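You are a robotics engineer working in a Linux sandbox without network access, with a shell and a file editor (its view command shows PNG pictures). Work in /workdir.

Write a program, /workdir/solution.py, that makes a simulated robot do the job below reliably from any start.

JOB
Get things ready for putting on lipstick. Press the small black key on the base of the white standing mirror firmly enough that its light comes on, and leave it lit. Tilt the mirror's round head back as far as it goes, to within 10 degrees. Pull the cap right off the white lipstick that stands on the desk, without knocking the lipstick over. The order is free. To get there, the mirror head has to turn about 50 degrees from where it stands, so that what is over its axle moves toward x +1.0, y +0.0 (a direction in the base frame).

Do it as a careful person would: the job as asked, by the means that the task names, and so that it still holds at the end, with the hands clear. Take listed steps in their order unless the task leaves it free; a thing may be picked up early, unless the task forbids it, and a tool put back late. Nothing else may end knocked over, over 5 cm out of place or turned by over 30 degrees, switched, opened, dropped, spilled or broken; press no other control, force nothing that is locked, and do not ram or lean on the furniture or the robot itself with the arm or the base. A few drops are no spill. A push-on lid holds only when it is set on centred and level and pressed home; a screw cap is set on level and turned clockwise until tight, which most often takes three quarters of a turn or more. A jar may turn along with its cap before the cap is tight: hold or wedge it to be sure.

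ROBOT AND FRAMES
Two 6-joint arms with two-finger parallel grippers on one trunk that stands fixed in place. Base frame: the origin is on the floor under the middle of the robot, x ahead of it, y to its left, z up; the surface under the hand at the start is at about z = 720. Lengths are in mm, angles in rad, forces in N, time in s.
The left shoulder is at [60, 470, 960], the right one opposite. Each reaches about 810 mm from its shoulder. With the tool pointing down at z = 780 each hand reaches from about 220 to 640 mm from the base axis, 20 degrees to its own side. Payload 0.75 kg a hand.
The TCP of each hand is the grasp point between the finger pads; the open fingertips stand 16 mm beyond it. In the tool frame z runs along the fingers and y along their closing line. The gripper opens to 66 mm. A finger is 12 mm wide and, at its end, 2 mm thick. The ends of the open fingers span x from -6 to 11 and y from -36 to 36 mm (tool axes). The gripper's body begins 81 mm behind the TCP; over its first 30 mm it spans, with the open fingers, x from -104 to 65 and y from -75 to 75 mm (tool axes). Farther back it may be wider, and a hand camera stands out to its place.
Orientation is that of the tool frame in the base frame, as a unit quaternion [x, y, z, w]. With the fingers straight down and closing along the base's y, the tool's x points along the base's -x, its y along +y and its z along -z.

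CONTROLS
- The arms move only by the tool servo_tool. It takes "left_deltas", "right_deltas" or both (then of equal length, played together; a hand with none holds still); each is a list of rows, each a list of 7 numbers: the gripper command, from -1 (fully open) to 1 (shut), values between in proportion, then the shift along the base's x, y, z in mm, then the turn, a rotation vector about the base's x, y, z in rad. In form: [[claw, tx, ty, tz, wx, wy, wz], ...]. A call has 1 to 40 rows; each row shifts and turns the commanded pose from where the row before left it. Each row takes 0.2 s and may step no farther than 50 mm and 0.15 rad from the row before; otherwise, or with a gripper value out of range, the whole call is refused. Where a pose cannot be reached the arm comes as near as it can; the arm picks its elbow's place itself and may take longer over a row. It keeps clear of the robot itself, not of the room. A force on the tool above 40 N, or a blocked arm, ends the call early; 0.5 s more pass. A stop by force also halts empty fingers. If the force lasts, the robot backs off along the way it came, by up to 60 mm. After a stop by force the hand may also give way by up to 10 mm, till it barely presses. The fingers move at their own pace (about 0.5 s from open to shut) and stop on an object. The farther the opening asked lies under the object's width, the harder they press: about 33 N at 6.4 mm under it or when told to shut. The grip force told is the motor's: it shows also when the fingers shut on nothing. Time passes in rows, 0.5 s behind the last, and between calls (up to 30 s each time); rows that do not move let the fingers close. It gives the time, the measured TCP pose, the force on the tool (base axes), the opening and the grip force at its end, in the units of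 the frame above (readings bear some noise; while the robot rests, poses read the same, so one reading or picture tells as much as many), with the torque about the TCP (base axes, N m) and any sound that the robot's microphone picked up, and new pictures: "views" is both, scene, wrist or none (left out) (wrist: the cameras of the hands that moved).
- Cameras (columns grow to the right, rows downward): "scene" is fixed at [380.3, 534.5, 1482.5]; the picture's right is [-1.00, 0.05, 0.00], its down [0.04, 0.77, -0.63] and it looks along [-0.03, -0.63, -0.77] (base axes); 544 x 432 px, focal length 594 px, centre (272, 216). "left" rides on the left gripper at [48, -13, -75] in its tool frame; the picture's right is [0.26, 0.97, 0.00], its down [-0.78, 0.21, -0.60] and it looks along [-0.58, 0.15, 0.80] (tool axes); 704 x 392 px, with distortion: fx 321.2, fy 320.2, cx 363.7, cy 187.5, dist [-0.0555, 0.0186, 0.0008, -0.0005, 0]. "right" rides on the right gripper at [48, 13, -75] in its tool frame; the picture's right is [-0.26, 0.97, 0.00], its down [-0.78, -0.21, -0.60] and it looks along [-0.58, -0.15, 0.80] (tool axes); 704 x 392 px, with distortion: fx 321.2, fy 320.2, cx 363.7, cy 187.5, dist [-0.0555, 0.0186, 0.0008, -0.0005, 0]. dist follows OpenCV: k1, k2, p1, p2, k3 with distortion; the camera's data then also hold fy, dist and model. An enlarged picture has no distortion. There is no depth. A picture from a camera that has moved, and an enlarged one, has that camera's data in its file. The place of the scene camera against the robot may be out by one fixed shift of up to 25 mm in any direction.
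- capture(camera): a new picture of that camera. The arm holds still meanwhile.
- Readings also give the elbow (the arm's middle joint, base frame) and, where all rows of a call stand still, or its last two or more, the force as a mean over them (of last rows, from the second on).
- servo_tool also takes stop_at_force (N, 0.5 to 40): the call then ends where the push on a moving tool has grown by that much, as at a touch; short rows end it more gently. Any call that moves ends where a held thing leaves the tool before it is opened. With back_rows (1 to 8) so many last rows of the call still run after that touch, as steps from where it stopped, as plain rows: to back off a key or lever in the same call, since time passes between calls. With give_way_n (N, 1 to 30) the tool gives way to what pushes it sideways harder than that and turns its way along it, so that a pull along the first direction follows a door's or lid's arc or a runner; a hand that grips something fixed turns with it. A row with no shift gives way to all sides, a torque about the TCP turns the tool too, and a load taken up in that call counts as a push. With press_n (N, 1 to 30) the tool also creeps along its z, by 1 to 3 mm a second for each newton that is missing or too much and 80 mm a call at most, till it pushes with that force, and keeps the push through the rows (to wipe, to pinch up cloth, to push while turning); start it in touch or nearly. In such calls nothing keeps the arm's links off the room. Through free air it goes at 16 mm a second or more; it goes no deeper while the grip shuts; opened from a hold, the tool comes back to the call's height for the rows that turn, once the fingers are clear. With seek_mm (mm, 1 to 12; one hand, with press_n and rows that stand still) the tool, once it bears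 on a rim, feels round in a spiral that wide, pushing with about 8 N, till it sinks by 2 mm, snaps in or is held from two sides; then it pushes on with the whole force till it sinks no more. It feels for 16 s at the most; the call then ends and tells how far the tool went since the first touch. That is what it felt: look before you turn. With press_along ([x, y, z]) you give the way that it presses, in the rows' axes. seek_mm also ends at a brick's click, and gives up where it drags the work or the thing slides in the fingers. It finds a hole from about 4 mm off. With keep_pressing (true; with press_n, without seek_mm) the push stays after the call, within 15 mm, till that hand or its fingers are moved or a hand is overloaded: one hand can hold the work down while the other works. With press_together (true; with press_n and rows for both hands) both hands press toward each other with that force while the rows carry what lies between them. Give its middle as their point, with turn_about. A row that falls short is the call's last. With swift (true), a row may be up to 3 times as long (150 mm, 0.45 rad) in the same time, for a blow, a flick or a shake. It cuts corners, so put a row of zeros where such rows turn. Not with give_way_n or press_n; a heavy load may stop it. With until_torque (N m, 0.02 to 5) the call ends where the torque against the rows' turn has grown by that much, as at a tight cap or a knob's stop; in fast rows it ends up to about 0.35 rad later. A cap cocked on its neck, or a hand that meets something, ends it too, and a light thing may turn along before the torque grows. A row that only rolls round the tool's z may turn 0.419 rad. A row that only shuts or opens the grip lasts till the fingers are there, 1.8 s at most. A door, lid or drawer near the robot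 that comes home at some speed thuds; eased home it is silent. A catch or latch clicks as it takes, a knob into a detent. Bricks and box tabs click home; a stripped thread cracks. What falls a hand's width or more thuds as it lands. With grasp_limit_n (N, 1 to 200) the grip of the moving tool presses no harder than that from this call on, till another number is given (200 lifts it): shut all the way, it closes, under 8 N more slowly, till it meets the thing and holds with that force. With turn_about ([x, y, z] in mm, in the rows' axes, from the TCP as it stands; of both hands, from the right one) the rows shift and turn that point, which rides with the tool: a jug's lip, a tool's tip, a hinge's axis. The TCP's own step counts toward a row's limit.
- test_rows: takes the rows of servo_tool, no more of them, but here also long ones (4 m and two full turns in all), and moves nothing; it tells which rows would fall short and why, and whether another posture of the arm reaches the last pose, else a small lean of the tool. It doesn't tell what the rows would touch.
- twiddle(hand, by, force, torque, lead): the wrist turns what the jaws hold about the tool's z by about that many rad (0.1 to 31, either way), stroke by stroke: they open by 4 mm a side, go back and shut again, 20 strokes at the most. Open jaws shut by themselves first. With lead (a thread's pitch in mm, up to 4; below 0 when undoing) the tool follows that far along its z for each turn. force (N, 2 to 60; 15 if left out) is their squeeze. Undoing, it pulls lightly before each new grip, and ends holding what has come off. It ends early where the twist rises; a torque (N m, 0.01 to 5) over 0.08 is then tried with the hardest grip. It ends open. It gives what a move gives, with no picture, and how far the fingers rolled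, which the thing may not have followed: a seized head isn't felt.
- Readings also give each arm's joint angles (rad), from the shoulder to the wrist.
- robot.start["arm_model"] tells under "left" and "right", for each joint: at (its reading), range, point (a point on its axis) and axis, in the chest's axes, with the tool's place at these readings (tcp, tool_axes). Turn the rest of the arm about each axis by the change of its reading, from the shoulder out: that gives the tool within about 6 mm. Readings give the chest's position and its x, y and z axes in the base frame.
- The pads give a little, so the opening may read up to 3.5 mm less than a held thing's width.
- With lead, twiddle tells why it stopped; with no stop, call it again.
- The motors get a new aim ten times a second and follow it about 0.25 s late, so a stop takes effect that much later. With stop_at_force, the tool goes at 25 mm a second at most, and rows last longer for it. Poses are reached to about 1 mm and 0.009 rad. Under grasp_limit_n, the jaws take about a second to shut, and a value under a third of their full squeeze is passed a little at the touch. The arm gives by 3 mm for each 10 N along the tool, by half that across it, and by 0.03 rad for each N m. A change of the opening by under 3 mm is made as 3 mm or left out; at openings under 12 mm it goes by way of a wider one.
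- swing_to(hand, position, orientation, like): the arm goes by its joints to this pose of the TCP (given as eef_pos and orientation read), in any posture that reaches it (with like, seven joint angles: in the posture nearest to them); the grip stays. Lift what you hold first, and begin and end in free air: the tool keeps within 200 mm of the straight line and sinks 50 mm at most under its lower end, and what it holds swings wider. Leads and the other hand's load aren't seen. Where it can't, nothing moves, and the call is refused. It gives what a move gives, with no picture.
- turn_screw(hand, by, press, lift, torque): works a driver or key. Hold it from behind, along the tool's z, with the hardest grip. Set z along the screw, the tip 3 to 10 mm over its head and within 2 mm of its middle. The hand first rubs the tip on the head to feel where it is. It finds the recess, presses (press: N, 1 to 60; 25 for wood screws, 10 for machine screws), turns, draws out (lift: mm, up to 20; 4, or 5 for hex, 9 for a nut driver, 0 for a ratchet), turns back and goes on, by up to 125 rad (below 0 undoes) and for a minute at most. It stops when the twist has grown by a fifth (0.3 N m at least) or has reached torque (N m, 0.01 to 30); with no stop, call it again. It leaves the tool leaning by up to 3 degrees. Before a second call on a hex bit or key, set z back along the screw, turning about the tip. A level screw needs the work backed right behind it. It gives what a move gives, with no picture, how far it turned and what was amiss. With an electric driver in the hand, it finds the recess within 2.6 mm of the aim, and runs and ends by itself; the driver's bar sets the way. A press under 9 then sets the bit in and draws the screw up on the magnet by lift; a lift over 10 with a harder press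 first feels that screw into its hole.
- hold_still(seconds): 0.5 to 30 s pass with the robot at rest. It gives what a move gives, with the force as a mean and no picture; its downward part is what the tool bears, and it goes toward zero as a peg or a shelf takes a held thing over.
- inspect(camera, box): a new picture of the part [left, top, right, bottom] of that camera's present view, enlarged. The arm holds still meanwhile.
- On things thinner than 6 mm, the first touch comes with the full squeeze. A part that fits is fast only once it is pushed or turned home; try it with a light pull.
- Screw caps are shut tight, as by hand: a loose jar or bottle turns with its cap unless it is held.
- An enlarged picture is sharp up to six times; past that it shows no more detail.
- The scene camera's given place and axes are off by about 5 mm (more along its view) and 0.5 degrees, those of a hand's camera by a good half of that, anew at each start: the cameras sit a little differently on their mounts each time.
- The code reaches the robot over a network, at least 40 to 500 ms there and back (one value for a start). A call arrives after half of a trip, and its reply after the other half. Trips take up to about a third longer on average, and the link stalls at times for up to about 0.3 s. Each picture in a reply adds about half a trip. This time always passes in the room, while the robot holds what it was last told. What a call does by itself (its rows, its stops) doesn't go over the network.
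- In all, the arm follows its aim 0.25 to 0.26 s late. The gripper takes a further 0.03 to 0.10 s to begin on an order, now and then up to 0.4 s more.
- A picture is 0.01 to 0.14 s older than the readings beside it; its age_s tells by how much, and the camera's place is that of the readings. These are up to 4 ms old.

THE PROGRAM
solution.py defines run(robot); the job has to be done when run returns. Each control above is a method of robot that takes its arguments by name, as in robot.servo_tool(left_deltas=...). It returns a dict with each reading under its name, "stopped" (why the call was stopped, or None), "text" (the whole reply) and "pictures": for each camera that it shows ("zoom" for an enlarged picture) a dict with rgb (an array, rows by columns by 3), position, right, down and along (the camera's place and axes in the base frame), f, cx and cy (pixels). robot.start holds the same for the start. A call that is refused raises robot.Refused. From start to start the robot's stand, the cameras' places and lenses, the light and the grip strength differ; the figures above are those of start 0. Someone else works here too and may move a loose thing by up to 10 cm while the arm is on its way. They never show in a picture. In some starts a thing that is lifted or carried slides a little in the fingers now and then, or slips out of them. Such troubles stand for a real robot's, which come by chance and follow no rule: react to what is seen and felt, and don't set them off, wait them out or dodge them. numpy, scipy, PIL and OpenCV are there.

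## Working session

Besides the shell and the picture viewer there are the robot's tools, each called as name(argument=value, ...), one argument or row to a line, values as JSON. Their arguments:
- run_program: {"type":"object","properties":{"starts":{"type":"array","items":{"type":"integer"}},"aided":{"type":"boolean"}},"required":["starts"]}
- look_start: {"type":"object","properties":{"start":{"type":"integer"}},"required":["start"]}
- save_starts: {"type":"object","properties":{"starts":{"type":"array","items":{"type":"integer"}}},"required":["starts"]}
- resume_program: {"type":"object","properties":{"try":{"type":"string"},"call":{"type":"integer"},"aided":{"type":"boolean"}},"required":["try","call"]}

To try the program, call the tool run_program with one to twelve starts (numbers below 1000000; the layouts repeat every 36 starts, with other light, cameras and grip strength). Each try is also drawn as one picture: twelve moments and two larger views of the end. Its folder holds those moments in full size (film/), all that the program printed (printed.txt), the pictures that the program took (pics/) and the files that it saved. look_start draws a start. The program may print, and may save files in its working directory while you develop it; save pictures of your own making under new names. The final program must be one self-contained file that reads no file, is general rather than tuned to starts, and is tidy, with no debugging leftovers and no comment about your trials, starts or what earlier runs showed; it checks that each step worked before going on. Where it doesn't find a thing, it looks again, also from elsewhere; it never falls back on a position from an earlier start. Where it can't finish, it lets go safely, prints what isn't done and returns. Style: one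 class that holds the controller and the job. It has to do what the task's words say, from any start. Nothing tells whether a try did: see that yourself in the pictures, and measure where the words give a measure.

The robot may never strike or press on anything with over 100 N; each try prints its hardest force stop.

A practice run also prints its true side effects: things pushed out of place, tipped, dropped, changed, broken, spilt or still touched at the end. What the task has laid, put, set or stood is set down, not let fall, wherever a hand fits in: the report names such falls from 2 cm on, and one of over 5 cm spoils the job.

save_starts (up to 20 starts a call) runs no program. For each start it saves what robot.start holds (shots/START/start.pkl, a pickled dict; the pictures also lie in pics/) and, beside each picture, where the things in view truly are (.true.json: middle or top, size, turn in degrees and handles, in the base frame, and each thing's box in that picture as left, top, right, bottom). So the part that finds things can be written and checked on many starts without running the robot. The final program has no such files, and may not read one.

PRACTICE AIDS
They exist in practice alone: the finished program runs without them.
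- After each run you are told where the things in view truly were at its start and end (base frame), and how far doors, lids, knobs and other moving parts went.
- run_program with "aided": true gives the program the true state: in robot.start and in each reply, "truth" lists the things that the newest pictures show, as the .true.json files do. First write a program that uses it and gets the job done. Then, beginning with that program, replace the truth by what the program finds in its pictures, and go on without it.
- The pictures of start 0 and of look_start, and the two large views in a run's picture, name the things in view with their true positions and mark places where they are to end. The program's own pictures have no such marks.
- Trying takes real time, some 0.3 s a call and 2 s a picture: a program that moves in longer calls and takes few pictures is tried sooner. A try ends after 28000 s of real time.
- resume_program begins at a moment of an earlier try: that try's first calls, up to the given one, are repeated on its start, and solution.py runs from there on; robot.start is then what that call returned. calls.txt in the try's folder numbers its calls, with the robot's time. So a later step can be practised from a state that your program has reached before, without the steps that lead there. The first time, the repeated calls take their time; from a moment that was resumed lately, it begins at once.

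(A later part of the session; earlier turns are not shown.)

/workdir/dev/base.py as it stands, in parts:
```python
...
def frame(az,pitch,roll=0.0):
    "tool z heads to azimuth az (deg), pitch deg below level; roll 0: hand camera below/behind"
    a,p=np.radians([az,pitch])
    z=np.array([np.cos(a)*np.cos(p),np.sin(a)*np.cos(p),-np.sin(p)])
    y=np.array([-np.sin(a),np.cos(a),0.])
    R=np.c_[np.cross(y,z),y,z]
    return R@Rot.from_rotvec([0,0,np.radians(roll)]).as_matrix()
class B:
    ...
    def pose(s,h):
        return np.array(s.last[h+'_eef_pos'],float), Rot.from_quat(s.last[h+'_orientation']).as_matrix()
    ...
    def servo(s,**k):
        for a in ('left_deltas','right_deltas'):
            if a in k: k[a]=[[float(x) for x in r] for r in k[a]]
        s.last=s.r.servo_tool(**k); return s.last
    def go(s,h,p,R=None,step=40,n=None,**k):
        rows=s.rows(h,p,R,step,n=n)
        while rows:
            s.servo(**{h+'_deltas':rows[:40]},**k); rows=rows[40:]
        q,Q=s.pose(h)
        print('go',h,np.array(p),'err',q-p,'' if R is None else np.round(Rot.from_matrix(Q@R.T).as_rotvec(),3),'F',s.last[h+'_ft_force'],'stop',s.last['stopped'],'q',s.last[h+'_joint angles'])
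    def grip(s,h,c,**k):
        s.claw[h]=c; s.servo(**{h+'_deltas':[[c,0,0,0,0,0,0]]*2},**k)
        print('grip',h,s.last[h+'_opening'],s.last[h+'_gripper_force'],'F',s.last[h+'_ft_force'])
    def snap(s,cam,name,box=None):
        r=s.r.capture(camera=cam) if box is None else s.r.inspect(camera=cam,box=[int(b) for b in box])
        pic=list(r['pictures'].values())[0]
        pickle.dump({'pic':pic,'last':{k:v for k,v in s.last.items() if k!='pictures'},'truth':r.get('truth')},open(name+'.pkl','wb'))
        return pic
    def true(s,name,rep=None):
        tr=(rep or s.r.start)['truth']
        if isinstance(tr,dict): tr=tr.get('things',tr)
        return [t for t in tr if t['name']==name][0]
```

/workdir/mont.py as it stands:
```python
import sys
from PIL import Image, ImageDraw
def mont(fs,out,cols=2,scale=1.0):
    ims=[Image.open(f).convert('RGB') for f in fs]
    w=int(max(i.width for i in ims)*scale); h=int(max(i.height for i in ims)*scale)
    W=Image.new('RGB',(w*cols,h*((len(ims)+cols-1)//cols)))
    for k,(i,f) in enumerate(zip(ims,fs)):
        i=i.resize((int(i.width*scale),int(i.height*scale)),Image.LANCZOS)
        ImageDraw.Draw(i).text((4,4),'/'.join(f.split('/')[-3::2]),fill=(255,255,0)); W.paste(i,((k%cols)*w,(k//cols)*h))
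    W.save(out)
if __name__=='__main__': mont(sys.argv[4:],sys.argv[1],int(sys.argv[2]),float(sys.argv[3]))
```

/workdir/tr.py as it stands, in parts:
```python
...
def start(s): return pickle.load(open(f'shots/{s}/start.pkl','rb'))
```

View /workdir/v/a.png

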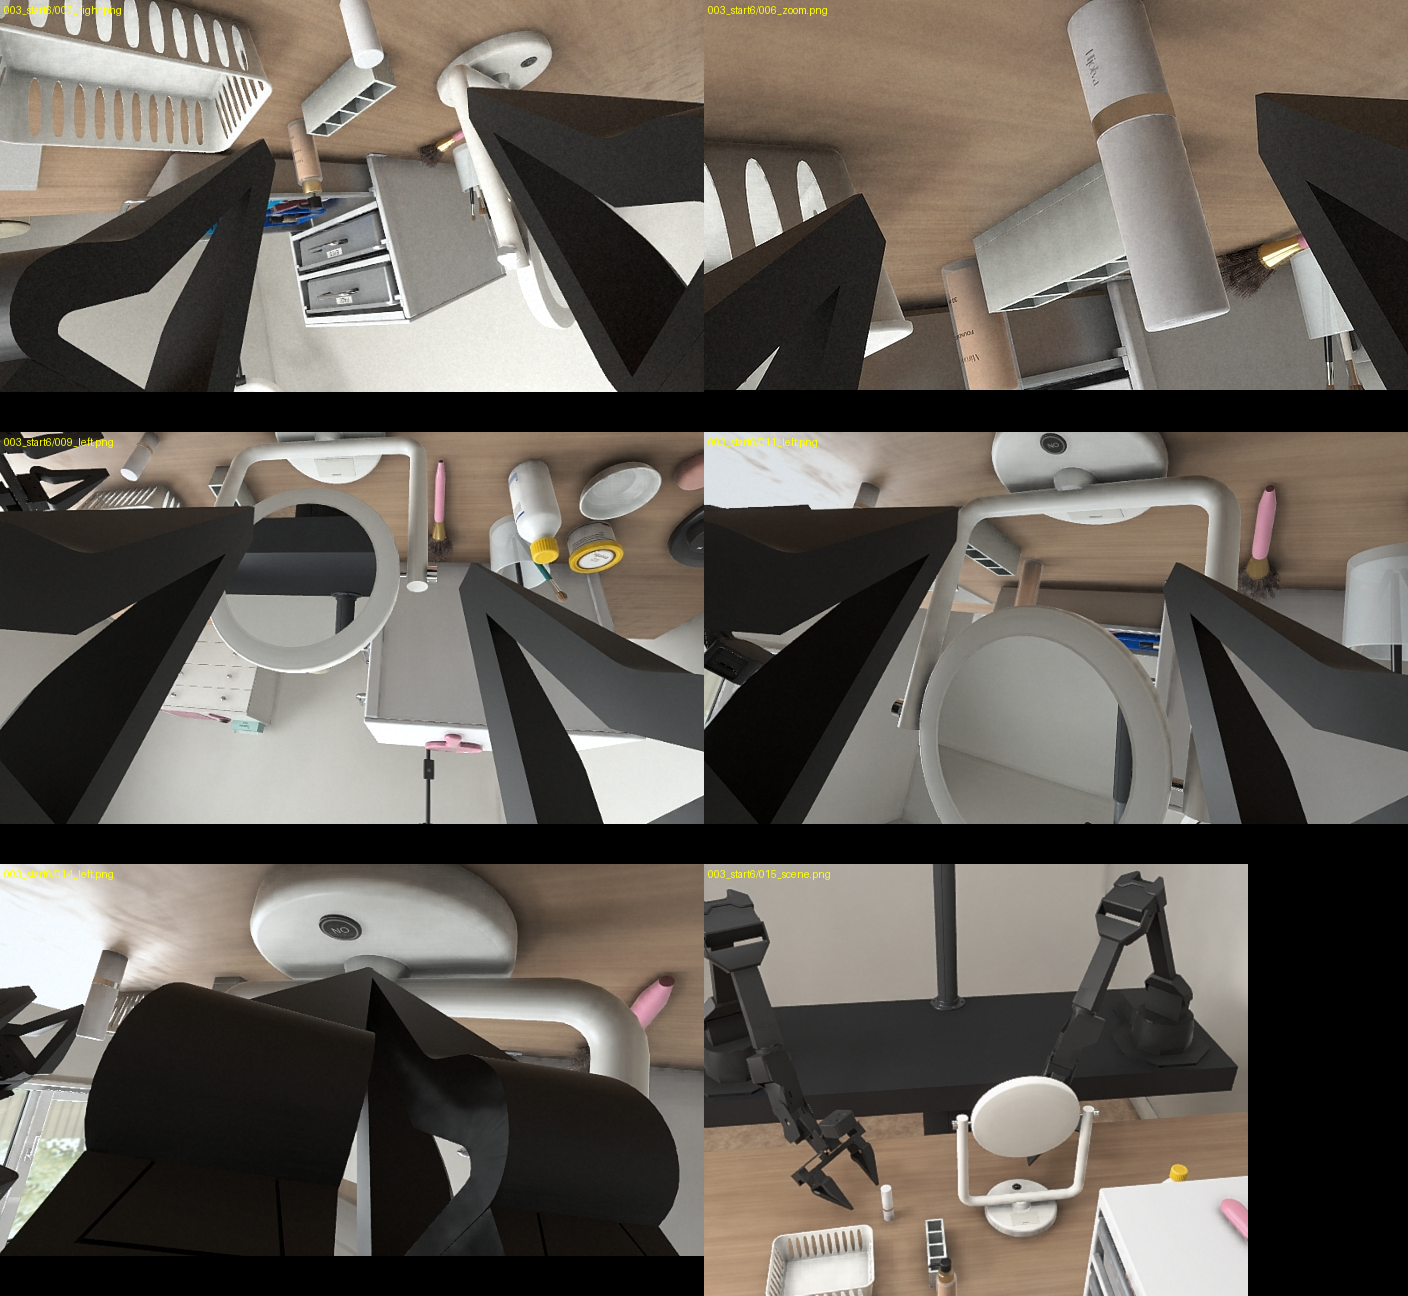

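```bash
cd /workdir; cat > dev/kin.py <<'E'
import numpy as np
from scipy.spatial.transform import Rotation as Rot
J=[0,1,3,4,5,6]
class Arm:
    def __init__(s,m,chest=(0,0,960)):
        s.at=np.array(m['at'])[J]; s.rng=np.array(m['range'])[J]; s.pt=np.array(m['point'])[J]+chest
        s.ax=np.array(m['axis'])[J]; s.ax/=np.linalg.norm(s.ax,axis=1)[:,None]
        s.p=np.array(m['tcp'])+chest; s.R=Rot.from_matrix(np.array(m['tool_axes']).T).as_matrix()
    def fk(s,q):
        R=np.eye(3); t=np.zeros(3); P=[];A=[]
        for d,p,a in zip(q-s.at,s.pt,s.ax):
            P.append(R@p+t); A.append(R@a)
            Q=Rot.from_rotvec(a*d).as_matrix(); t=R@(p-Q@p)+t; R=R@Q
        return R@s.p+t,R@s.R,np.array(P),np.array(A)
    def ik(s,p,R,q):
        q=q.copy()
        for i in range(40):
            a,Q,P,A=s.fk(q)
            e=np.r_[(p-a)/200,Rot.from_matrix(R@Q.T).as_rotvec()]
            if np.abs(e).max()<2e-4: break
            Jm=np.r_[np.cross(A,a-P).T/200,A.T]
            dq=np.linalg.solve(Jm.T@Jm+1e-4*np.eye(6),Jm.T@e)
            q=np.clip(q+dq*min(1,0.4/np.abs(dq).max()),s.rng[:,0],s.rng[:,1])
        return q,np.abs(e).max()
    def path(s,q,poses):
        out=[]
        for p,R in poses:
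            p0,R0,_,_=s.fk(q); w=Rot.from_matrix(R@R0.T).as_rotvec(); n=int(max(np.linalg.norm(p-p0)/15,np.linalg.norm(w)/.05))+1
            worst=0;m5=9
            for k in range(1,n+1):
                q,e=s.ik(p0+(p-p0)*k/n,Rot.from_rotvec(w*k/n).as_matrix()@R0,q); worst=max(worst,e); m5=min(m5,abs(q[4]))
            out.append((q,worst,m5))
        return out
E
python3 -c "
import sys; sys.path.insert(0,'dev')
from kin import *; from base import *; from tr import *
d=start(6); L=Arm(d['arm_model']['left']); Rr=Arm(d['arm_model']['right'])
print(L.fk(np.array([1.009, 0.504, 2.171, -2.313, 0.367, 2.641]))[0])
for m in ([430,80],[430,180],[480,180]):
  m=np.r_[m,720.]
  for az in (0,-15,-30):
    R=frame(az,46); k=m+[-42,0,19]
    o=L.path(L.at,[(m+[-150,40,280],frame(az,65)),(k-70*R[:,2],R),(k-16*R[:,2],R)])
    print(m,az,[(q,round(w,3),round(m5,2)) for q,w,m5 in o][-1],[round(x[2],2) for x in o])
"
cat > dev/e2.py <<'E'
def run(robot):
    b=B(robot)
    m=np.array(b.true('lighted mirror')['centre']); m[2]=720
    k=m+[-42,0,19]
    b.go('left',m+[-150,40,280],frame(-10,65))
    for i in range(4):
        b.last=robot.hold_still(seconds=0.5); print(b.last['t'],b.last['left_eef_pos'],b.last['left_ft_force'])
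    R=frame(-10,46)
    b.go('left',k-90*R[:,2]+[0,0,30],R)
    for i in range(3):
        b.servo(left_deltas=[[-1,0,0,0,0,0,0]]); print(b.last['t'],b.last['left_eef_pos'],b.last['left_ft_force'])
    view=b.pose('left')
    b.snap('left','off'); b.snap('scene','soff')
    b.grip('left',1)
    b.go('left',k-16*R[:,2]+[0,0,15],R,step=15)
    b.last=robot.hold_still(seconds=1)
    b.go('left',k-16*R[:,2]+[0,0,15],R,step=15)
    b.last=robot.hold_still(seconds=1)
    b.snap('left','above')
    for i in range(24):
        b.servo(left_deltas=[[1,0,0,-1,0,0,0]]+[[1,0,0,0,0,0,0]]*4); print(b.last['t'],b.last['left_eef_pos'],b.last['left_ft_force'],b.last['left_wrist_torque'],[l for l in b.last['text'].split('\n') if 'sound' in l or 'click' in l or 'mean' in l or 'hear' in l])
        if b.last['left_ft_force'][2]>18: break
    print(b.last['text'])
    b.snap('left','pressed')
    b.go('left',k-16*R[:,2]+[0,0,15],R,step=15); print(b.last['text'])
    b.claw['left']=-1
    b.go('left',*view,step=15)
    b.last=robot.hold_still(seconds=1)
    b.snap('left','on'); b.snap('scene','son')
E
cat dev/base.py dev/e2.py > solution.py
```

```text
[349.41 109.46 781.4 ]
[430.  80. 720.] 0 (array([ 1.14,  0.76,  1.74, -1.27,  0.72,  2.18]), np.float64(0.0), np.float64(0.72)) [np.float64(1.19), np.float64(0.78), np.float64(0.72)]
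[430.  80. 720.] -15 (array([ 1.09,  0.7 ,  1.89, -1.62,  0.54,  2.29]), np.float64(0.0), np.float64(0.54)) [np.float64(1.06), np.float64(0.57), np.float64(0.54)]
[430.  80. 720.] -30 (array([ 1.01,  0.66,  1.99, -2.14,  0.39,  2.54]), np.float64(0.0), np.float64(0.39)) [np.float64(0.95), np.float64(0.35), np.float64(0.39)]
[430. 180. 720.] 0 (array([ 1.02,  0.62,  2.12, -1.66,  0.64,  2.54]), np.float64(0.0), np.float64(0.64)) [np.float64(1.1), np.float64(0.66), np.float64(0.64)]
[430. 180. 720.] -15 (array([ 0.94,  0.58,  2.23, -2.14,  0.54,  2.74]), np.float64(0.0), np.float64(0.54)) [np.float64(0.99), np.float64(0.46), np.float64(0.54)]
[430. 180. 720.] -30 (array([ 0.83,  0.56,  2.3 , -2.7 ,  0.51,  2.97]), np.float64(0.0), np.float64(0.49)) [np.float64(0.9), np.float64(0.23), np.float64(0.49)]
[480. 180. 720.] 0 (array([ 0.9 ,  0.66,  2.  , -1.66,  0.58,  2.42]), np.float64(0.0), np.float64(0.58)) [np.float64(1.05), np.float64(0.6), np.float64(0.58)]
[480. 180. 720.] -15 (array([ 0.82,  0.62,  2.11, -2.17,  0.46,  2.65]), np.float64(0.0), np.float64(0.46)) [np.float64(0.94), np.float64(0.38), np.float64(0.46)]
[480. 180. 720.] -30 (array([ 0.71,  0.6 ,  2.17, -2.8 ,  0.41,  2.97]), np.float64(0.0), np.float64(0.4)) [np.float64(0.87), np.float64(0.15), np.float64(0.4)]
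```

run_program(
  starts=[1],
  aided=true,
)

```text
start 1: the program ran to its end; ended at 67 s after 47 calls; force stops 0; side effects: none; picture: runs/004_start1/film.png
truly, at the start (base frame, mm): mirror light key middle [388.0, 180.0, 738.0], slid to -0.0 (shut 0.0, open 2.0); mirror head middle [431.0, 180.0, 930.0], turned to 10.0 degrees (shut -10.0, open 60.0); white-cased pink lipstick middle [420.0, -60.0, 735.0], turned 0.0 degrees; white-cased pink lipstick cap middle [420.0, -60.0, 771.0], turned 0.0 degrees; lid middle [500.0, 430.0, 847.0], turned 80.0 degrees; micellar water bottle middle [500.0, 430.0, 786.0], turned 80.0 degrees; lipstick stand middle [525.0, 20.0, 739.0], turned 0.0 degrees; foundation pump middle [625.0, 28.0, 826.0], slid to -0.0 (shut 0.0, open 5.0); lighted mirror middle [430.0, 180.0, 831.0], turned -90.0 degrees; foundation brush middle [600.0, 411.0, 804.0], turned -9.0 degrees; white basket middle [550.0, -160.0, 748.0], turned 3.0 degrees; blending brush middle [582.0, 459.0, 804.0], turned -130.0 degrees; foundation bottle middle [625.0, 30.0, 767.0], turned 0.0 degrees; eyeshadow brush middle [633.0, 450.0, 804.0], turned 110.0 degrees; powder brush middle [560.0, 320.0, 736.0], turned 4.0 degrees; tumbler middle [605.0, 440.0, 766.0], turned 0.0 degrees
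truly, at the end (base frame, mm): mirror light key middle [378.0, 168.0, 738.0], slid to -0.0 (shut 0.0, open 2.0); mirror head middle [421.0, 172.0, 930.0], turned to 10.0 degrees (shut -10.0, open 60.0); white-cased pink lipstick middle [420.0, -60.0, 735.0], turned 0.0 degrees; lighted mirror middle [420.0, 172.0, 831.0], turned -86.0 degrees; white-cased pink lipstick cap middle [420.0, -60.0, 771.0], turned 0.0 degrees; lipstick stand middle [525.0, 20.0, 739.0], turned 0.0 degrees; lid middle [500.0, 430.0, 847.0], turned 80.0 degrees; micellar water bottle middle [500.0, 430.0, 786.0], turned 80.0 degrees; powder brush middle [560.0, 320.0, 736.0], turned 4.0 degrees; foundation pump middle [625.0, 28.0, 826.0], slid to -0.0 (shut 0.0, open 5.0); foundation bottle middle [625.0, 30.0, 767.0], turned 0.0 degrees; white basket middle [550.0, -160.0, 748.0], turned 3.0 degrees; blending brush middle [582.0, 459.0, 804.0], turned -130.0 degrees; tumbler middle [605.0, 440.0, 766.0], turned 0.0 degrees
truly, parts that move: mirror light key slides from 0 (shut) to 2 (open) mm: -0 at the start, -0 to -0 on the way, -0 at the end; mirror head turns from -10 (shut) to 60 (open) degrees: 10 at the start, 10 to 10 on the way, 10 at the end; foundation pump slides from 0 (shut) to 5 (open) mm: -0 at the start, -0 to -0 on the way, -0 at the end
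.06, 0.29, -0.07] ['left_mean force: [-4.94, 8.3, 16.14]', 'right_mean force: [0.96, 0.93, 1.2]']
57.4 [383.0, 176.1, 753.8] [-5.6, 7.5, 16.4] [-0.1, 0.25, -0.06] ['left_mean force: [-5.62, 7.08, 16.74]', 'right_mean force: [0.92, 0.94, 1.0]']
59.1 [383.4, 175.8, 753.8] [-5.6, 7.5, 16.7] [-0.07, 0.23, -0.01] ['left_mean force: [-5.19, 7.76, 17.7]', 'right_mean force: [0.87, 1.21, 1.05]']
60.8 [384.1, 175.1, 753.7] [-6.1, 7.2, 19.9] [-0.03, 0.28, -0.02] ['left_mean force: [-5.26, 7.54, 18.63]', 'right_mean force: [0.83, 0.97, 1.03]']
t: 60.8
left_eef_pos: [384.1, 175.1, 753.7]
left_orientation: [0.077, 0.92, -0.039, 0.383]
left_ft_force: [-6.1, 7.2, 19.9]
left_mean force: [-5.26, 7.54, 18.63]
left_wrist_torque: [-0.03, 0.28, -0.02]
left_opening: 0.0
left_gripper_force: 18.0
left_joint angles: [0.97, 0.599, 0.0, 2.176, -1.979, 0.579, 2.677]
left_elbow: [183.0, 289.9, 1174.0]
right_eef_pos: [346.9, -66.0, 1034.5]
right_orientation: [-0.002, 1.0, -0.005, -0.005]
right_ft_force: [0.0, 1.4, 0.9]
right_mean force: [0.83, 0.97, 1.03]
right_wrist_torque: [-0.17, 0.1, 0.01]
right_opening: 66.0
right_gripper_force: 0.1
right_joint angles: [0.951, 0.525, 0.0, 0.897, 0.003, 1.735, 0.948]
right_elbow: [176.8, -306.0, 1190.1]
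left joints allow a turn about the tool's z of: [5.76, -0.349]
chest position: [0.1, -0.2, 960.0]
chest axes: [[1.0, 0.0, 0.0002], [0.0, 1.0, 0.0001], [-0.0002, -0.0001, 1.0]]
go left [377.05 181.93 765.51] err [ -0.05   0.77 -11.11] [0.01 0.01 0.  ] F [9.0, -10.2, -6.9] stop None q [0.969, 0.576, 0.0, 2.199, -1.927, 0.557, 2.616]
t: 62.2
left_eef_pos: [377.0, 182.7, 754.4]
left_orientation: [0.082, 0.925, -0.029, 0.369]
left_ft_force: [9.0, -10.2, -6.9]
left_wrist_torque: [0.09, -0.45, 0.09]
left_opening: 0.0
left_gripper_force: 18.1
left_joint angles: [0.969, 0.576, 0.0, 2.199, -1.927, 0.557, 2.616]
left_elbow: [181.0, 293.9, 1178.8]
right_eef_pos: [346.9, -66.0, 1034.5]
right_orientation: [-0.002, 1.0, -0.005, -0.005]
right_ft_force: [0.4, 0.6, 1.5]
right_wrist_torque: [-0.12, 0.1, -0.02]
right_opening: 66.0
right_gripper_force: 0.1
right_joint angles: [0.951, 0.525, 0.0, 0.897, 0.003, 1.735, 0.948]
right_elbow: [176.8, -306.0, 1190.1]
left joints allow a turn about the tool's z of: [5.585, -0.349]
chest position: [0.2, -0.2, 960.0]
chest axes: [[1.0, 0.0, 0.0], [0.0, 1.0, 0.0001], [0.0, -0.0001, 1.0]]
go left [324.9 190.1 841.2] err [-2.5  3.5 -9. ] [0.02 0.02 0.  ] F [6.9, -10.8, -9.2] stop None q [1.107, 0.25, 0.0, 2.365, -1.55, 0.586, 2.318]
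```

```bash
cd /workdir; head -36 runs/004_start1/printed.txt | cut -c1-170; P=runs/004_start1/pics; ls $P | grep png; python3 mont.py v/a.png 2 1 $(ls $P/*left.png | tail -4)
```

```text
go left [ 280.  220. 1000.] err [ 2.3  1.7 -2.4] [0.01 0.01 0.  ] F [7.8, -12.4, 3.1] stop None q [1.028, -0.237, 0.0, 2.098, -0.372, 1.031, 1.005]
2.6 [281.8, 220.6, 997.2] [6.7, -9.2, 0.6]
3.9 [281.8, 220.6, 997.2] [7.5, -9.0, 1.7]
5.0 [281.8, 220.6, 997.2] [7.0, -10.3, 0.8]
6.2 [281.7, 220.6, 997.2] [7.2, -9.1, 0.7]
go left [326.43 190.86 833.74] err [-1.73 -0.56  8.46] [-0.02 -0.01  0.01] F [3.2, -2.2, 5.9] stop None q [1.108, 0.227, 0.0, 2.363, -1.557, 0.595, 2.332]
8.9 [324.9, 190.1, 841.2] [3.0, -3.1, 6.1]
9.8 [324.9, 190.1, 841.2] [3.7, -3.1, 6.3]
10.7 [324.9, 190.1, 841.2] [2.1, -3.8, 5.8]
grip left 0.0 18.0 F [1.9, -2.1, 4.2]
go left [377.05 181.93 765.51] err [-5.25  5.57 -3.21] [ 0.01  0.   -0.01] F [-7.7, 8.3, 8.0] stop None q [0.976, 0.539, 0.0, 2.234, -1.927, 0.56, 2.615]
go left [377.05 181.93 765.51] err [ 0.05 -0.93  0.39] [0.   0.   0.01] F [-8.5, 8.7, 6.5] stop None q [0.974, 0.541, 0.0, 2.204, -1.887, 0.553, 2.578]
21.3 [377.2, 180.8, 765.8] [-7.1, 7.5, 8.1] [0.07, -0.19, 0.21] ['left_mean force: [-6.48, 7.44, 7.95]', 'right_mean force: [0.94, 1.13, 1.2]']
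23.0 [377.8, 180.8, 764.2] [-7.5, 8.0, 7.0] [0.08, -0.19, 0.17] ['left_mean force: [-7.95, 8.49, 8.17]', 'right_mean force: [0.92, 1.2, 0.93]']
24.7 [377.7, 180.7, 763.3] [-6.7, 8.6, 7.5] [0.05, -0.08, 0.13] ['left_mean force: [-6.44, 7.51, 8.13]', 'right_mean force: [0.92, 1.1, 0.93]']
26.4 [377.7, 180.6, 762.6] [-6.9, 7.7, 8.5] [0.06, -0.11, 0.13] ['left_mean force: [-7.63, 8.52, 8.21]', 'right_mean force: [0.82, 1.15, 1.06]']
28.1 [377.4, 180.5, 760.8] [-5.8, 7.4, 8.3] [-0.07, 0.08, 0.05] ['left_mean force: [-6.35, 7.34, 8.39]', 'right_mean force: [1.08, 1.0, 0.94]']
30.0 [377.4, 180.2, 759.7] [-8.0, 8.7, 8.8] [-0.08, 0.07, 0.01] ['left_mean force: [-6.92, 8.43, 8.49]', 'right_mean force: [0.83, 1.2, 1.06]']
31.7 [377.8, 180.7, 758.5] [-7.1, 8.6, 8.3] [0.0, 0.14, 0.03] ['left_mean force: [-7.26, 8.28, 8.5]', 'right_mean force: [0.56, 0.91, 1.06]']
33.4 [378.1, 181.2, 757.5] [-7.4, 8.7, 9.2] [-0.03, 0.16, 0.01] ['left_mean force: [-7.37, 8.58, 8.69]', 'right_mean force: [1.01, 0.99, 1.18]']
35.1 [378.0, 181.3, 756.8] [-5.6, 7.3, 7.5] [-0.05, 0.33, -0.06] ['left_mean force: [-5.28, 7.17, 8.59]', 'right_mean force: [1.03, 1.33, 1.11]']
36.8 [378.0, 181.3, 756.8] [-4.5, 7.4, 8.4] [-0.06, 0.32, -0.07] ['left_mean force: [-5.17, 7.03, 8.71]', 'right_mean force: [1.23, 1.18, 1.4]']
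38.5 [377.9, 181.4, 755.1] [-5.5, 7.4, 8.4] [-0.01, 0.41, -0.05] ['left_mean force: [-4.75, 7.52, 8.5]', 'right_mean force: [0.8, 1.11, 1.13]']
40.2 [377.9, 181.3, 754.3] [-6.8, 8.5, 10.5] [-0.11, 0.39, -0.04] ['left_mean force: [-6.43, 8.8, 9.37]', 'right_mean force: [1.02, 1.15, 1.27]']
41.9 [378.3, 181.0, 754.3] [-7.1, 9.0, 11.2] [-0.09, 0.37, -0.08] ['left_mean force: [-7.57, 9.74, 11.09]', 'right_mean force: [0.88, 1.03, 0.89]']
43.7 [378.6, 180.8, 754.1] [-7.9, 8.3, 12.0] [-0.04, 0.41, -0.09] ['left_mean force: [-7.37, 9.25, 12.26]', 'right_mean force: [1.13, 1.25, 0.77]']
45.4 [379.0, 180.4, 754.1] [-7.3, 7.9, 13.7] [-0.01, 0.39, -0.04] ['left_mean force: [-8.11, 10.15, 13.87]', 'right_mean force: [0.95, 1.02, 0.95]']
47.1 [379.2, 180.2, 754.1] [-8.4, 10.0, 14.9] [-0.01, 0.36, -0.08] ['left_mean force: [-8.35, 10.58, 15.18]', 'right_mean force: [1.06, 1.2, 1.14]']
48.8 [379.9, 179.7, 754.0] [-9.4, 10.8, 16.5] [-0.03, 0.39, -0.05] ['left_mean force: [-9.08, 11.1, 16.36]', 'right_mean force: [0.92, 1.26, 1.14]']
50.5 [380.9, 178.3, 754.0] [-7.3, 7.9, 14.2] [-0.08, 0.31, -0.03] ['left_mean force: [-5.44, 8.03, 14.12]', 'right_mean force: [0.77, 1.01, 1.02]']
52.2 [381.3, 178.0, 753.9] [-6.1, 8.5, 14.4] [-0.04, 0.32, -0.03] ['left_mean force: [-5.4, 8.15, 14.74]', 'right_mean force: [0.74, 1.22, 1.34]']
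54.0 [382.3, 176.8, 753.9] [-5.3, 7.9, 14.9] [-0.06, 0.25, -0.02] ['left_mean force: [-5.21, 7.87, 15.2]', 'right_mean force: [0.91, 1.21, 1.12]']
55.7 [383.0, 176.6, 754.1] [-5.2, 8.0, 16.9] [-0.06, 0.29, -0.07] ['left_mean force: [-4.94, 8.3, 16.14]', 'right_mean force: [0.96, 0.93, 1.2]']
57.4 [383.0, 176.1, 753.8] [-5.6, 7.5, 16.4] [-0.1, 0.25, -0.06] ['left_mean force: [-5.62, 7.08, 16.74]', 'right_mean force: [0.92, 0.94, 1.0]']
59.1 [383.4, 175.8, 753.8] [-5.6, 7.5, 16.7] [-0.07, 0.23, -0.01] ['left_mean force: [-5.19, 7.76, 17.7]', 'right_mean force: [0.87, 1.21, 1.05]']
60.8 [384.1, 175.1, 753.7] [-6.1, 7.2, 19.9] [-0.03, 0.28, -0.02] ['left_mean force: [-5.26, 7.54, 18.63]', 'right_mean force: [0.83, 0.97, 1.03]']
000_left.png
000_right.png
000_scene.png
012_left.png
013_scene.png
020_left.png
053_left.png
058_left.png
059_scene.png
```

View /workdir/v/a.png

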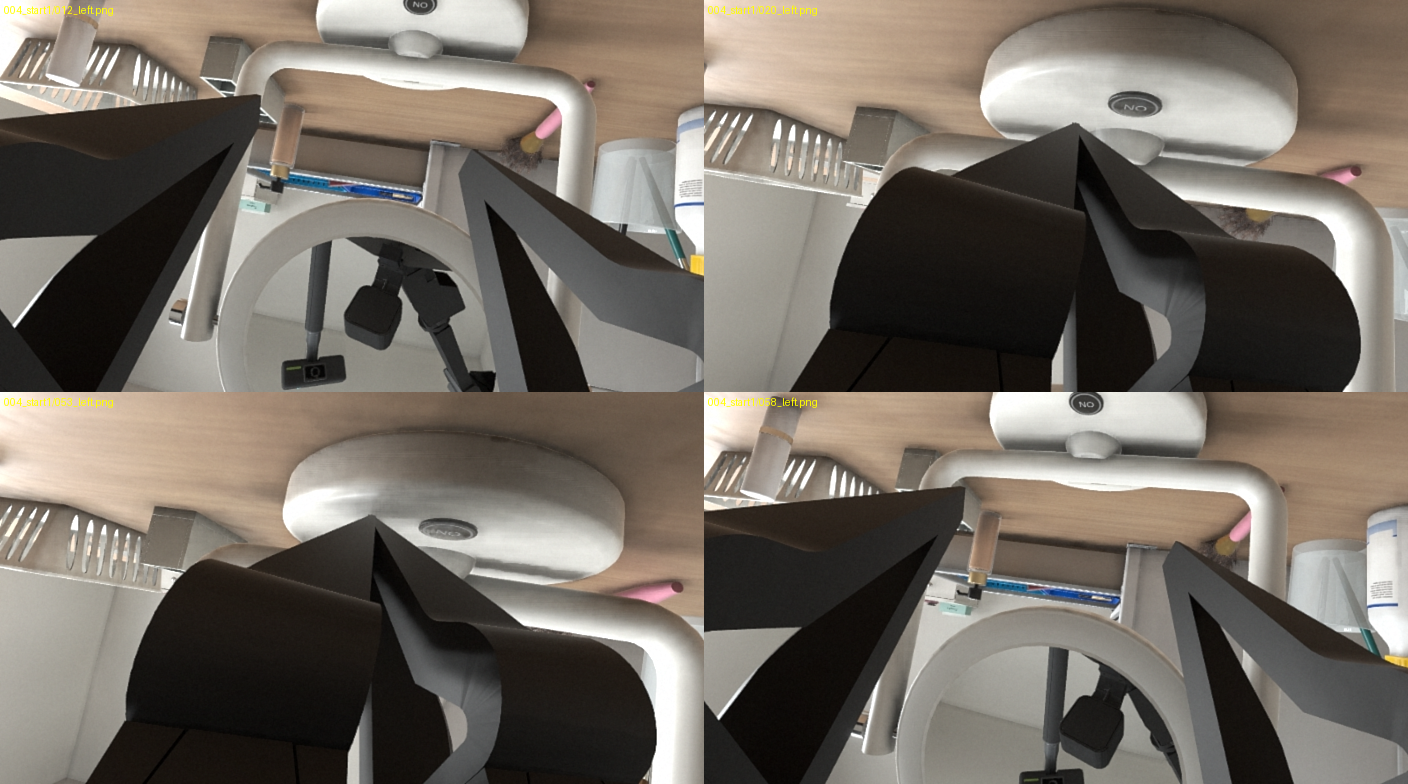

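```bash
cd /workdir; cat > dev/cam.py <<'E'
import numpy as np, pickle
def proj(pic,P):
    P=np.asarray(P,float)-pic['position']
    z=P@pic['along']; x=P@pic['right']/z; y=P@pic['down']/z
    if 'dist' in pic:
        k1,k2,p1,p2,k3=pic['dist']; r=x*x+y*y; g=1+k1*r+k2*r*r+k3*r**3
        x,y=x*g+2*p1*x*y+p2*(r+2*x*x),y*g+p1*(r+2*y*y)+2*p2*x*y
    return np.stack([pic['cx']+pic['f']*x,pic['cy']+pic.get('fy',pic['f'])*y],-1)
def load(f): return pickle.load(open(f,'rb'))
E
python3 -c "
import sys; sys.path.insert(0,'dev')
from cam import *; from base import *
for n in ('off','above','pressed','on'):
    d=load(f'runs/004_start1/{n}.pkl'); p=d['pic']; L=d['last']
    T={t['name']:t for t in d['truth']}
    R=Rot.from_quat(L['left_orientation']).as_matrix(); t=np.array(L['left_eef_pos'])
    k=T['mirror light key']['handles'][0]
    print(n,k,T['lighted mirror']['centre'],T['lighted mirror']['yaw'],proj(p,k),'tip',t+16*R[:,2],proj(p,t+16*R[:,2]),'cam in tool',R.T@(p['position']-t))
"
```

```text
off [388.0, 180.0, 739.0] [430.0, 180.0, 831.0] -90.0 [380.1    8.35] tip [336.02 187.91 829.9 ] [361.   142.11] cam in tool [ 47.7  -11.96 -74.17]
above [388.0, 180.0, 739.0] [430.0, 180.0, 831.0] -90.0 [371.72  97.96] tip [388.15 179.07 754.48] [360.53 142.14] cam in tool [ 47.56 -11.52 -74.1 ]
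pressed [389.0, 179.0, 739.0] [431.0, 179.0, 831.0] -89.0 [382.95 129.11] tip [395.27 173.01 742.44] [361.03 142.27] cam in tool [ 47.92 -11.72 -74.16]
on [378.0, 168.0, 739.0] [420.0, 172.0, 831.0] -86.0 [341.88  13.36] tip [333.07 192.01 820.81] [360.34 142.86] cam in tool [ 47.98 -11.63 -74.29]
```

```bash
cd /workdir; python3 -c "
import sys; sys.path.insert(0,'dev')
from cam import *; from base import *; from tr import *
for s in range(0,12):
    d=start(s); o=[]
    for c in ('left','right','scene'):
        for t in json.load(open(f'shots/{s}/pics/000_{c}.true.json'))['things']:
            if t['name'] in('mirror light key','white-cased pink lipstick cap') and 'box' in t:
                b=np.array(t['box']); o.append((c[0],t['name'][:3],np.round((b[:2]+b[2:])/2-proj(d['pictures'][c],t['centre']),1).tolist()))
    print(s,o)
import cv2
ims=[]
for r,n in (('003_start6','l2'),('003_start6','l3'),('004_start1','off'),('004_start1','above')):
    d=load(f'runs/{r}/{n}.pkl'); p=d['pic']; T={t['name']:t for t in d['truth']}
    im=p['rgb'].copy(); m=np.array(T['lighted mirror']['centre']); a=np.linspace(0,6.3,60)
    print(d['last']['left_eef_pos'],p['position'],p['age_s'],[ (t['name'],t.get('box')) for t in d['truth'] if 'key' in t['name']])
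    for P in (np.c_[m[0]+66*np.cos(a),m[1]+66*np.sin(a),a*0+720],np.c_[m[0]-42+8*np.cos(a),m[1]+8*np.sin(a),a*0+739],np.c_[m[0]+90*np.sin(a)*np.sin(.1745),m[1]+90*np.cos(a),930+90*np.sin(a)*np.cos(.1745)]):
        cv2.polylines(im,[proj(p,P).round().astype(np.int32)],False,(255,0,0),1)
    ims.append(im)
cv2.imwrite('v/a.png',np.vstack([np.hstack(ims[:2]),np.hstack(ims[2:])])[...,::-1])
"
```

```text
0 [('l', 'mir', [-16.1, -6.8]), ('l', 'whi', [-26.7, -10.7]), ('r', 'mir', [-8.7, -12.7]), ('r', 'whi', [-4.8, -4.9]), ('s', 'mir', [1.0, 10.1]), ('s', 'whi', [1.4, 8.0])]
1 [('l', 'mir', [-31.5, -15.3]), ('r', 'whi', [7.0, -20.0]), ('s', 'mir', [-4.8, -0.8]), ('s', 'whi', [-2.9, -0.9])]
2 [('l', 'mir', [3.7, -0.5]), ('l', 'whi', [2.0, -12.6]), ('r', 'mir', [4.2, -6.6]), ('r', 'whi', [4.3, -0.6]), ('s', 'mir', [7.8, 1.5]), ('s', 'whi', [7.7, 3.4])]
3 [('l', 'mir', [1.6, -15.1]), ('l', 'whi', [-4.5, -20.2]), ('r', 'mir', [16.5, -11.0]), ('r', 'whi', [9.7, -0.2]), ('s', 'mir', [2.4, 10.4]), ('s', 'whi', [1.7, 7.0])]
4 [('l', 'mir', [-16.1, -7.8]), ('r', 'mir', [-3.5, -14.1]), ('r', 'whi', [2.1, 6.8]), ('s', 'mir', [-1.9, 4.6]), ('s', 'whi', [-0.4, 4.3])]
5 [('l', 'mir', [-3.3, -24.8]), ('l', 'whi', [-11.2, -19.4]), ('r', 'mir', [-7.9, 4.6]), ('r', 'whi', [-4.9, 1.2]), ('s', 'mir', [-13.0, -0.2]), ('s', 'whi', [-14.5, -0.1])]
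6 [('l', 'mir', [-13.1, -3.1]), ('l', 'whi', [-24.3, -1.1]), ('r', 'mir', [0.3, 12.2]), ('r', 'whi', [4.8, 13.4]), ('s', 'mir', [-3.7, -1.9]), ('s', 'whi', [-3.8, -1.6])]
7 [('l', 'mir', [1.0, -0.3]), ('l', 'whi', [1.8, 8.1]), ('r', 'mir', [-5.2, 4.5]), ('r', 'whi', [-7.7, -4.1]), ('s', 'mir', [0.6, -11.0]), ('s', 'whi', [0.9, -9.7])]
8 [('l', 'mir', [4.8, -1.4]), ('l', 'whi', [4.4, -2.9]), ('r', 'mir', [3.4, 6.9]), ('r', 'whi', [0.0, -4.0]), ('s', 'mir', [6.2, -2.8]), ('s', 'whi', [4.8, -3.1])]
9 [('l', 'mir', [-8.4, -11.2]), ('l', 'whi', [-23.1, -40.1]), ('r', 'mir', [20.8, -2.6]), ('r', 'whi', [19.7, 6.4]), ('s', 'mir', [-0.0, -1.2]), ('s', 'whi', [0.4, -1.0])]
10 [('l', 'mir', [12.0, 7.4]), ('r', 'mir', [14.2, -7.4]), ('r', 'whi', [8.8, -9.4]), ('s', 'mir', [-10.3, 3.4]), ('s', 'whi', [-10.8, 4.5])]
11 [('l', 'mir', [10.1, -6.8]), ('l', 'whi', [10.1, -12.3]), ('r', 'mir', [2.9, 11.1]), ('r', 'whi', [8.4, 8.1]), ('s', 'mir', [-0.9, 1.6]), ('s', 'whi', [-0.6, 2.2])]
[299.0, 142.0, 862.0] [223.2 181.8 884.1] 0.101 [('mirror light key', None)]
[349.4, 110.1, 780.8] [272.7 149.8 801.1] 0.092 [('mirror light key', None)]
[324.9, 190.1, 841.2] [238.  193.8 860. ] 0.041 [('mirror light key', None)]
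[377.2, 180.9, 766.0] [290.8 183.9 786.3] 0.019 [('mirror light key', None)]
```

View /workdir/v/a.png

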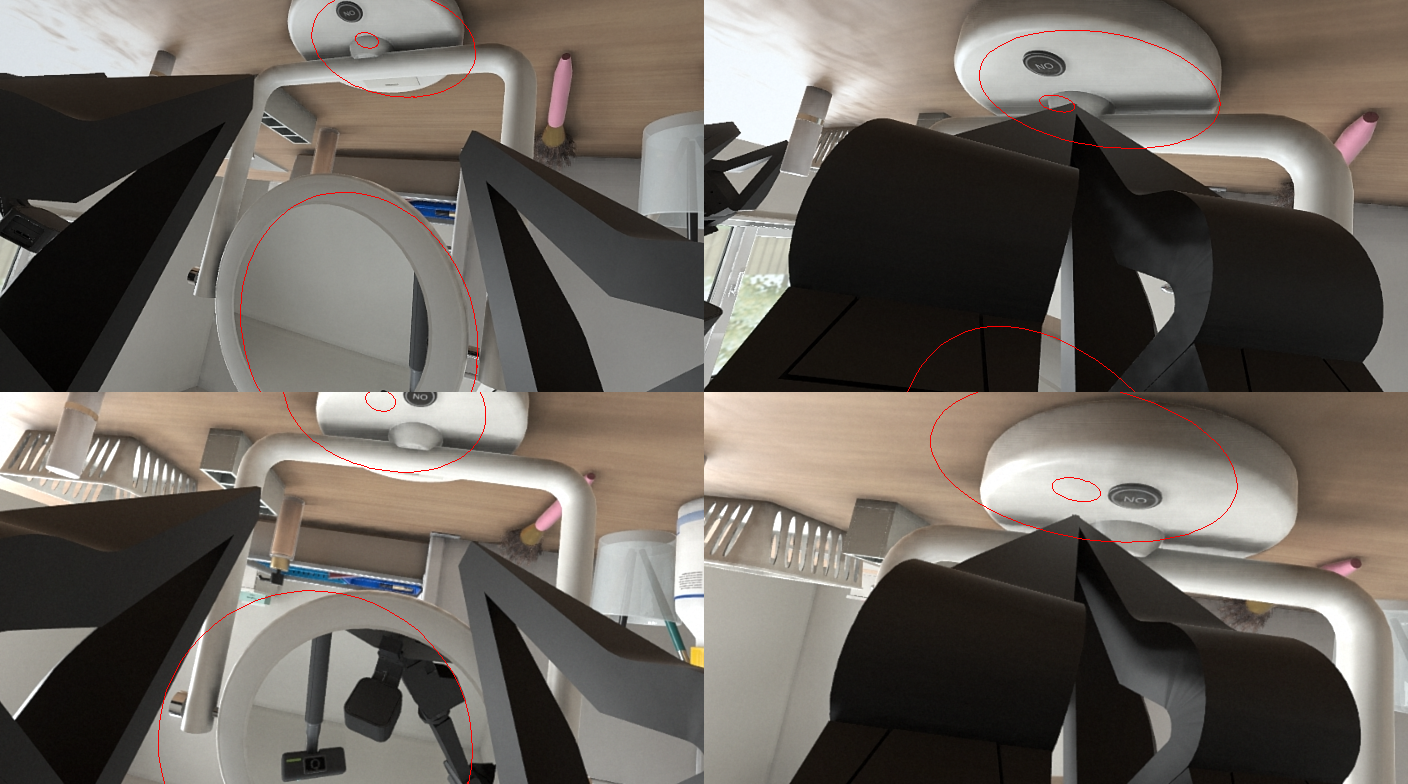

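```bash
cd /workdir; python3 -c "
import sys; sys.path.insert(0,'dev')
from cam import *; from base import *; from tr import *
import cv2
ims=[]
for s in (2,5,14,19,23,1):
    d=start(s); p=d['pictures']['scene']; im=p['rgb'].copy()
    off=[]
    for t in json.load(open(f'shots/{s}/pics/000_scene.true.json'))['things']:
        if t['name'] in('mirror light key','white-cased pink lipstick cap') and 'box' in t:
            b=np.array(t['box']); off.append((b[:2]+b[2:])/2-proj(p,t['centre'])); cv2.circle(im,tuple(proj(p,t['centre']).round().astype(int)),2,(255,0,0),-1)
    for h in ('left','right'):
        R=Rot.from_quat(d[h+'_orientation']).as_matrix(); t=np.array(d[h+'_eef_pos'])
        for y in (-33,33): cv2.circle(im,tuple(proj(p,t+R@[0,y,16]).round().astype(int)),2,(0,255,0),-1)
    ims.append(im)
cv2.imwrite('v/a.png',np.vstack([np.hstack(ims[:3]),np.hstack(ims[3:])])[...,::-1])
for s in range(12):
  d=start(s)
  for h in ('left','right'):
    R=Rot.from_quat(d[h+'_orientation']).as_matrix(); t=np.array(d[h+'_eef_pos']); p=d['pictures'][h]
    g=p['rgb'].max(2)
    print(s,h[0],R.T@(p['position']-t),R.T@p['along'],p['f'],p['cx'],p['cy'],proj(p,t+R@[4,-33,16]),proj(p,t+R@[4,33,16]))
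"
```

```text
0 l [ 47.6  -11.75 -74.29] [-0.58  0.15  0.8 ] 321.2 363.7 187.5 [256.77 105.56] [461.9  154.07]
0 r [ 48.08  11.49 -75.06] [-0.58 -0.15  0.8 ] 321.2 363.7 187.5 [267.82 154.68] [471.08 105.89]
1 l [ 47.75 -11.3  -74.32] [-0.58  0.15  0.8 ] 321.2 363.7 187.5 [255.57 105.62] [460.62 154.57]
1 r [ 47.91  11.24 -75.04] [-0.58 -0.15  0.8 ] 321.2 363.7 187.5 [267.86 153.79] [471.52 104.98]
2 l [ 48.05 -11.71 -74.46] [-0.57  0.15  0.8 ] 321.2 363.7 187.5 [256.25 107.2 ] [460.47 155.9 ]
2 r [ 48.03  11.19 -75.05] [-0.57 -0.15  0.8 ] 321.2 363.7 187.5 [268.36 154.82] [471.89 106.4 ]
3 l [ 47.69 -11.81 -74.12] [-0.58  0.15  0.8 ] 321.2 363.7 187.5 [256.57 105.52] [461.8  154.44]
3 r [ 47.98  11.09 -74.96] [-0.58 -0.15  0.8 ] 321.2 363.7 187.5 [268.09 153.47] [471.99 104.95]
4 l [ 47.8  -11.45 -74.59] [-0.58  0.15  0.8 ] 321.2 363.7 187.5 [256.19 105.92] [460.65 154.66]
4 r [ 47.9   11.35 -74.89] [-0.58 -0.15  0.8 ] 321.2 363.7 187.5 [267.38 153.92] [471.34 105.47]
5 l [ 47.99 -11.61 -74.11] [-0.58  0.15  0.8 ] 321.2 363.7 187.5 [256.27 105.79] [461.14 155.4 ]
5 r [ 48.2   11.4  -74.96] [-0.58 -0.15  0.8 ] 321.2 363.7 187.5 [267.26 154.02] [470.87 106.21]
6 l [ 47.89 -11.66 -74.04] [-0.58  0.15  0.8 ] 321.2 363.7 187.5 [255.38 106.03] [460.71 154.75]
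6 r [ 48.25  11.1  -74.85] [-0.58 -0.15  0.8 ] 321.2 363.7 187.5 [268.03 154.74] [471.74 106.08]
7 l [ 47.8  -11.4  -74.27] [-0.57  0.15  0.8 ] 321.2 363.7 187.5 [255.09 106.48] [460.12 155.35]
7 r [ 48.15  11.05 -75.13] [-0.58 -0.15  0.8 ] 321.2 363.7 187.5 [268.69 154.34] [472.14 106.13]
8 l [ 47.85 -11.55 -74.48] [-0.58  0.15  0.8 ] 321.2 363.7 187.5 [256.68 106.19] [461.32 154.56]
8 r [ 47.85  11.35 -75.03] [-0.58 -0.15  0.8 ] 321.2 363.7 187.5 [268.25 154.08] [471.89 105.1 ]
9 l [ 47.75 -11.85 -74.19] [-0.58  0.15  0.8 ] 321.2 363.7 187.5 [256.58 106.69] [461.55 155.44]
9 r [ 48.5   11.04 -75.38] [-0.58 -0.15  0.8 ] 321.2 363.7 187.5 [269.46 153.81] [472.21 105.84]
10 l [ 47.92 -11.81 -74.22] [-0.58  0.15  0.8 ] 321.2 363.7 187.5 [257.03 106.9 ] [461.83 155.5 ]
10 r [ 48.15  11.4  -75.05] [-0.58 -0.15  0.8 ] 321.2 363.7 187.5 [268.64 154.53] [471.98 106.11]
11 l [ 48.04 -11.76 -74.04] [-0.58  0.15  0.8 ] 321.2 363.7 187.5 [256.5  106.91] [461.56 155.48]
11 r [ 47.98  10.99 -75.06] [-0.58 -0.15  0.8 ] 321.2 363.7 187.5 [268.89 153.9 ] [472.53 104.83]
```

View /workdir/v/a.png

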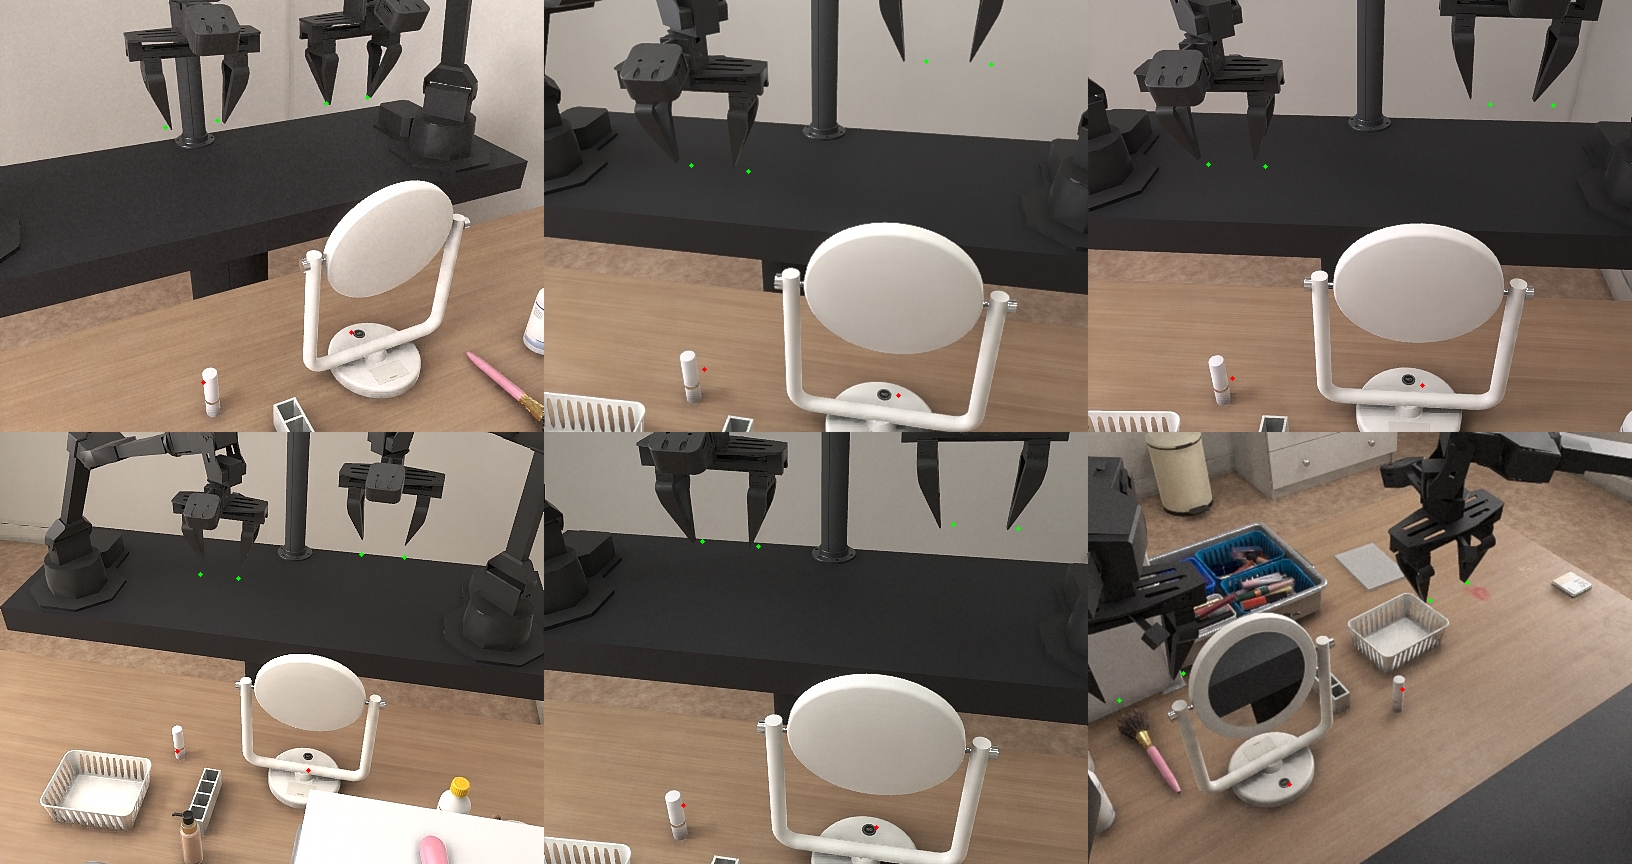

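```bash
cd /workdir; python3 -c "
import sys; sys.path.insert(0,'dev')
from cam import *; from base import *; from tr import *
import cv2
ims=[]
for s in (0,1,2,5,6,9):
    d=start(s); p=d['pictures']['left']; im=p['rgb'].copy()
    for t in json.load(open(f'shots/{s}/pics/000_left.true.json'))['things']:
        if t['name'] in('mirror light key','white-cased pink lipstick cap','lid') and 'box' in t:
            b=np.array(t['box']);  cv2.circle(im,tuple(proj(p,t['centre']).round().astype(int)),2,(255,0,0),-1); cv2.rectangle(im,tuple(b[:2]),tuple(b[2:]),(255,0,255))
    R=Rot.from_quat(d['left_orientation']).as_matrix(); t=np.array(d['left_eef_pos'])
    for y in (-33,33): cv2.circle(im,tuple(proj(p,t+R@[4,y,16]).round().astype(int)),2,(0,255,0),-1)
    cv2.putText(im,str(s),(5,20),0,.6,(255,255,0)); ims.append(im)
cv2.imwrite('v/a.png',np.vstack([np.hstack(ims[i:i+2]) for i in (0,2,4)])[...,::-1])
"
```

```text
(no output)
```

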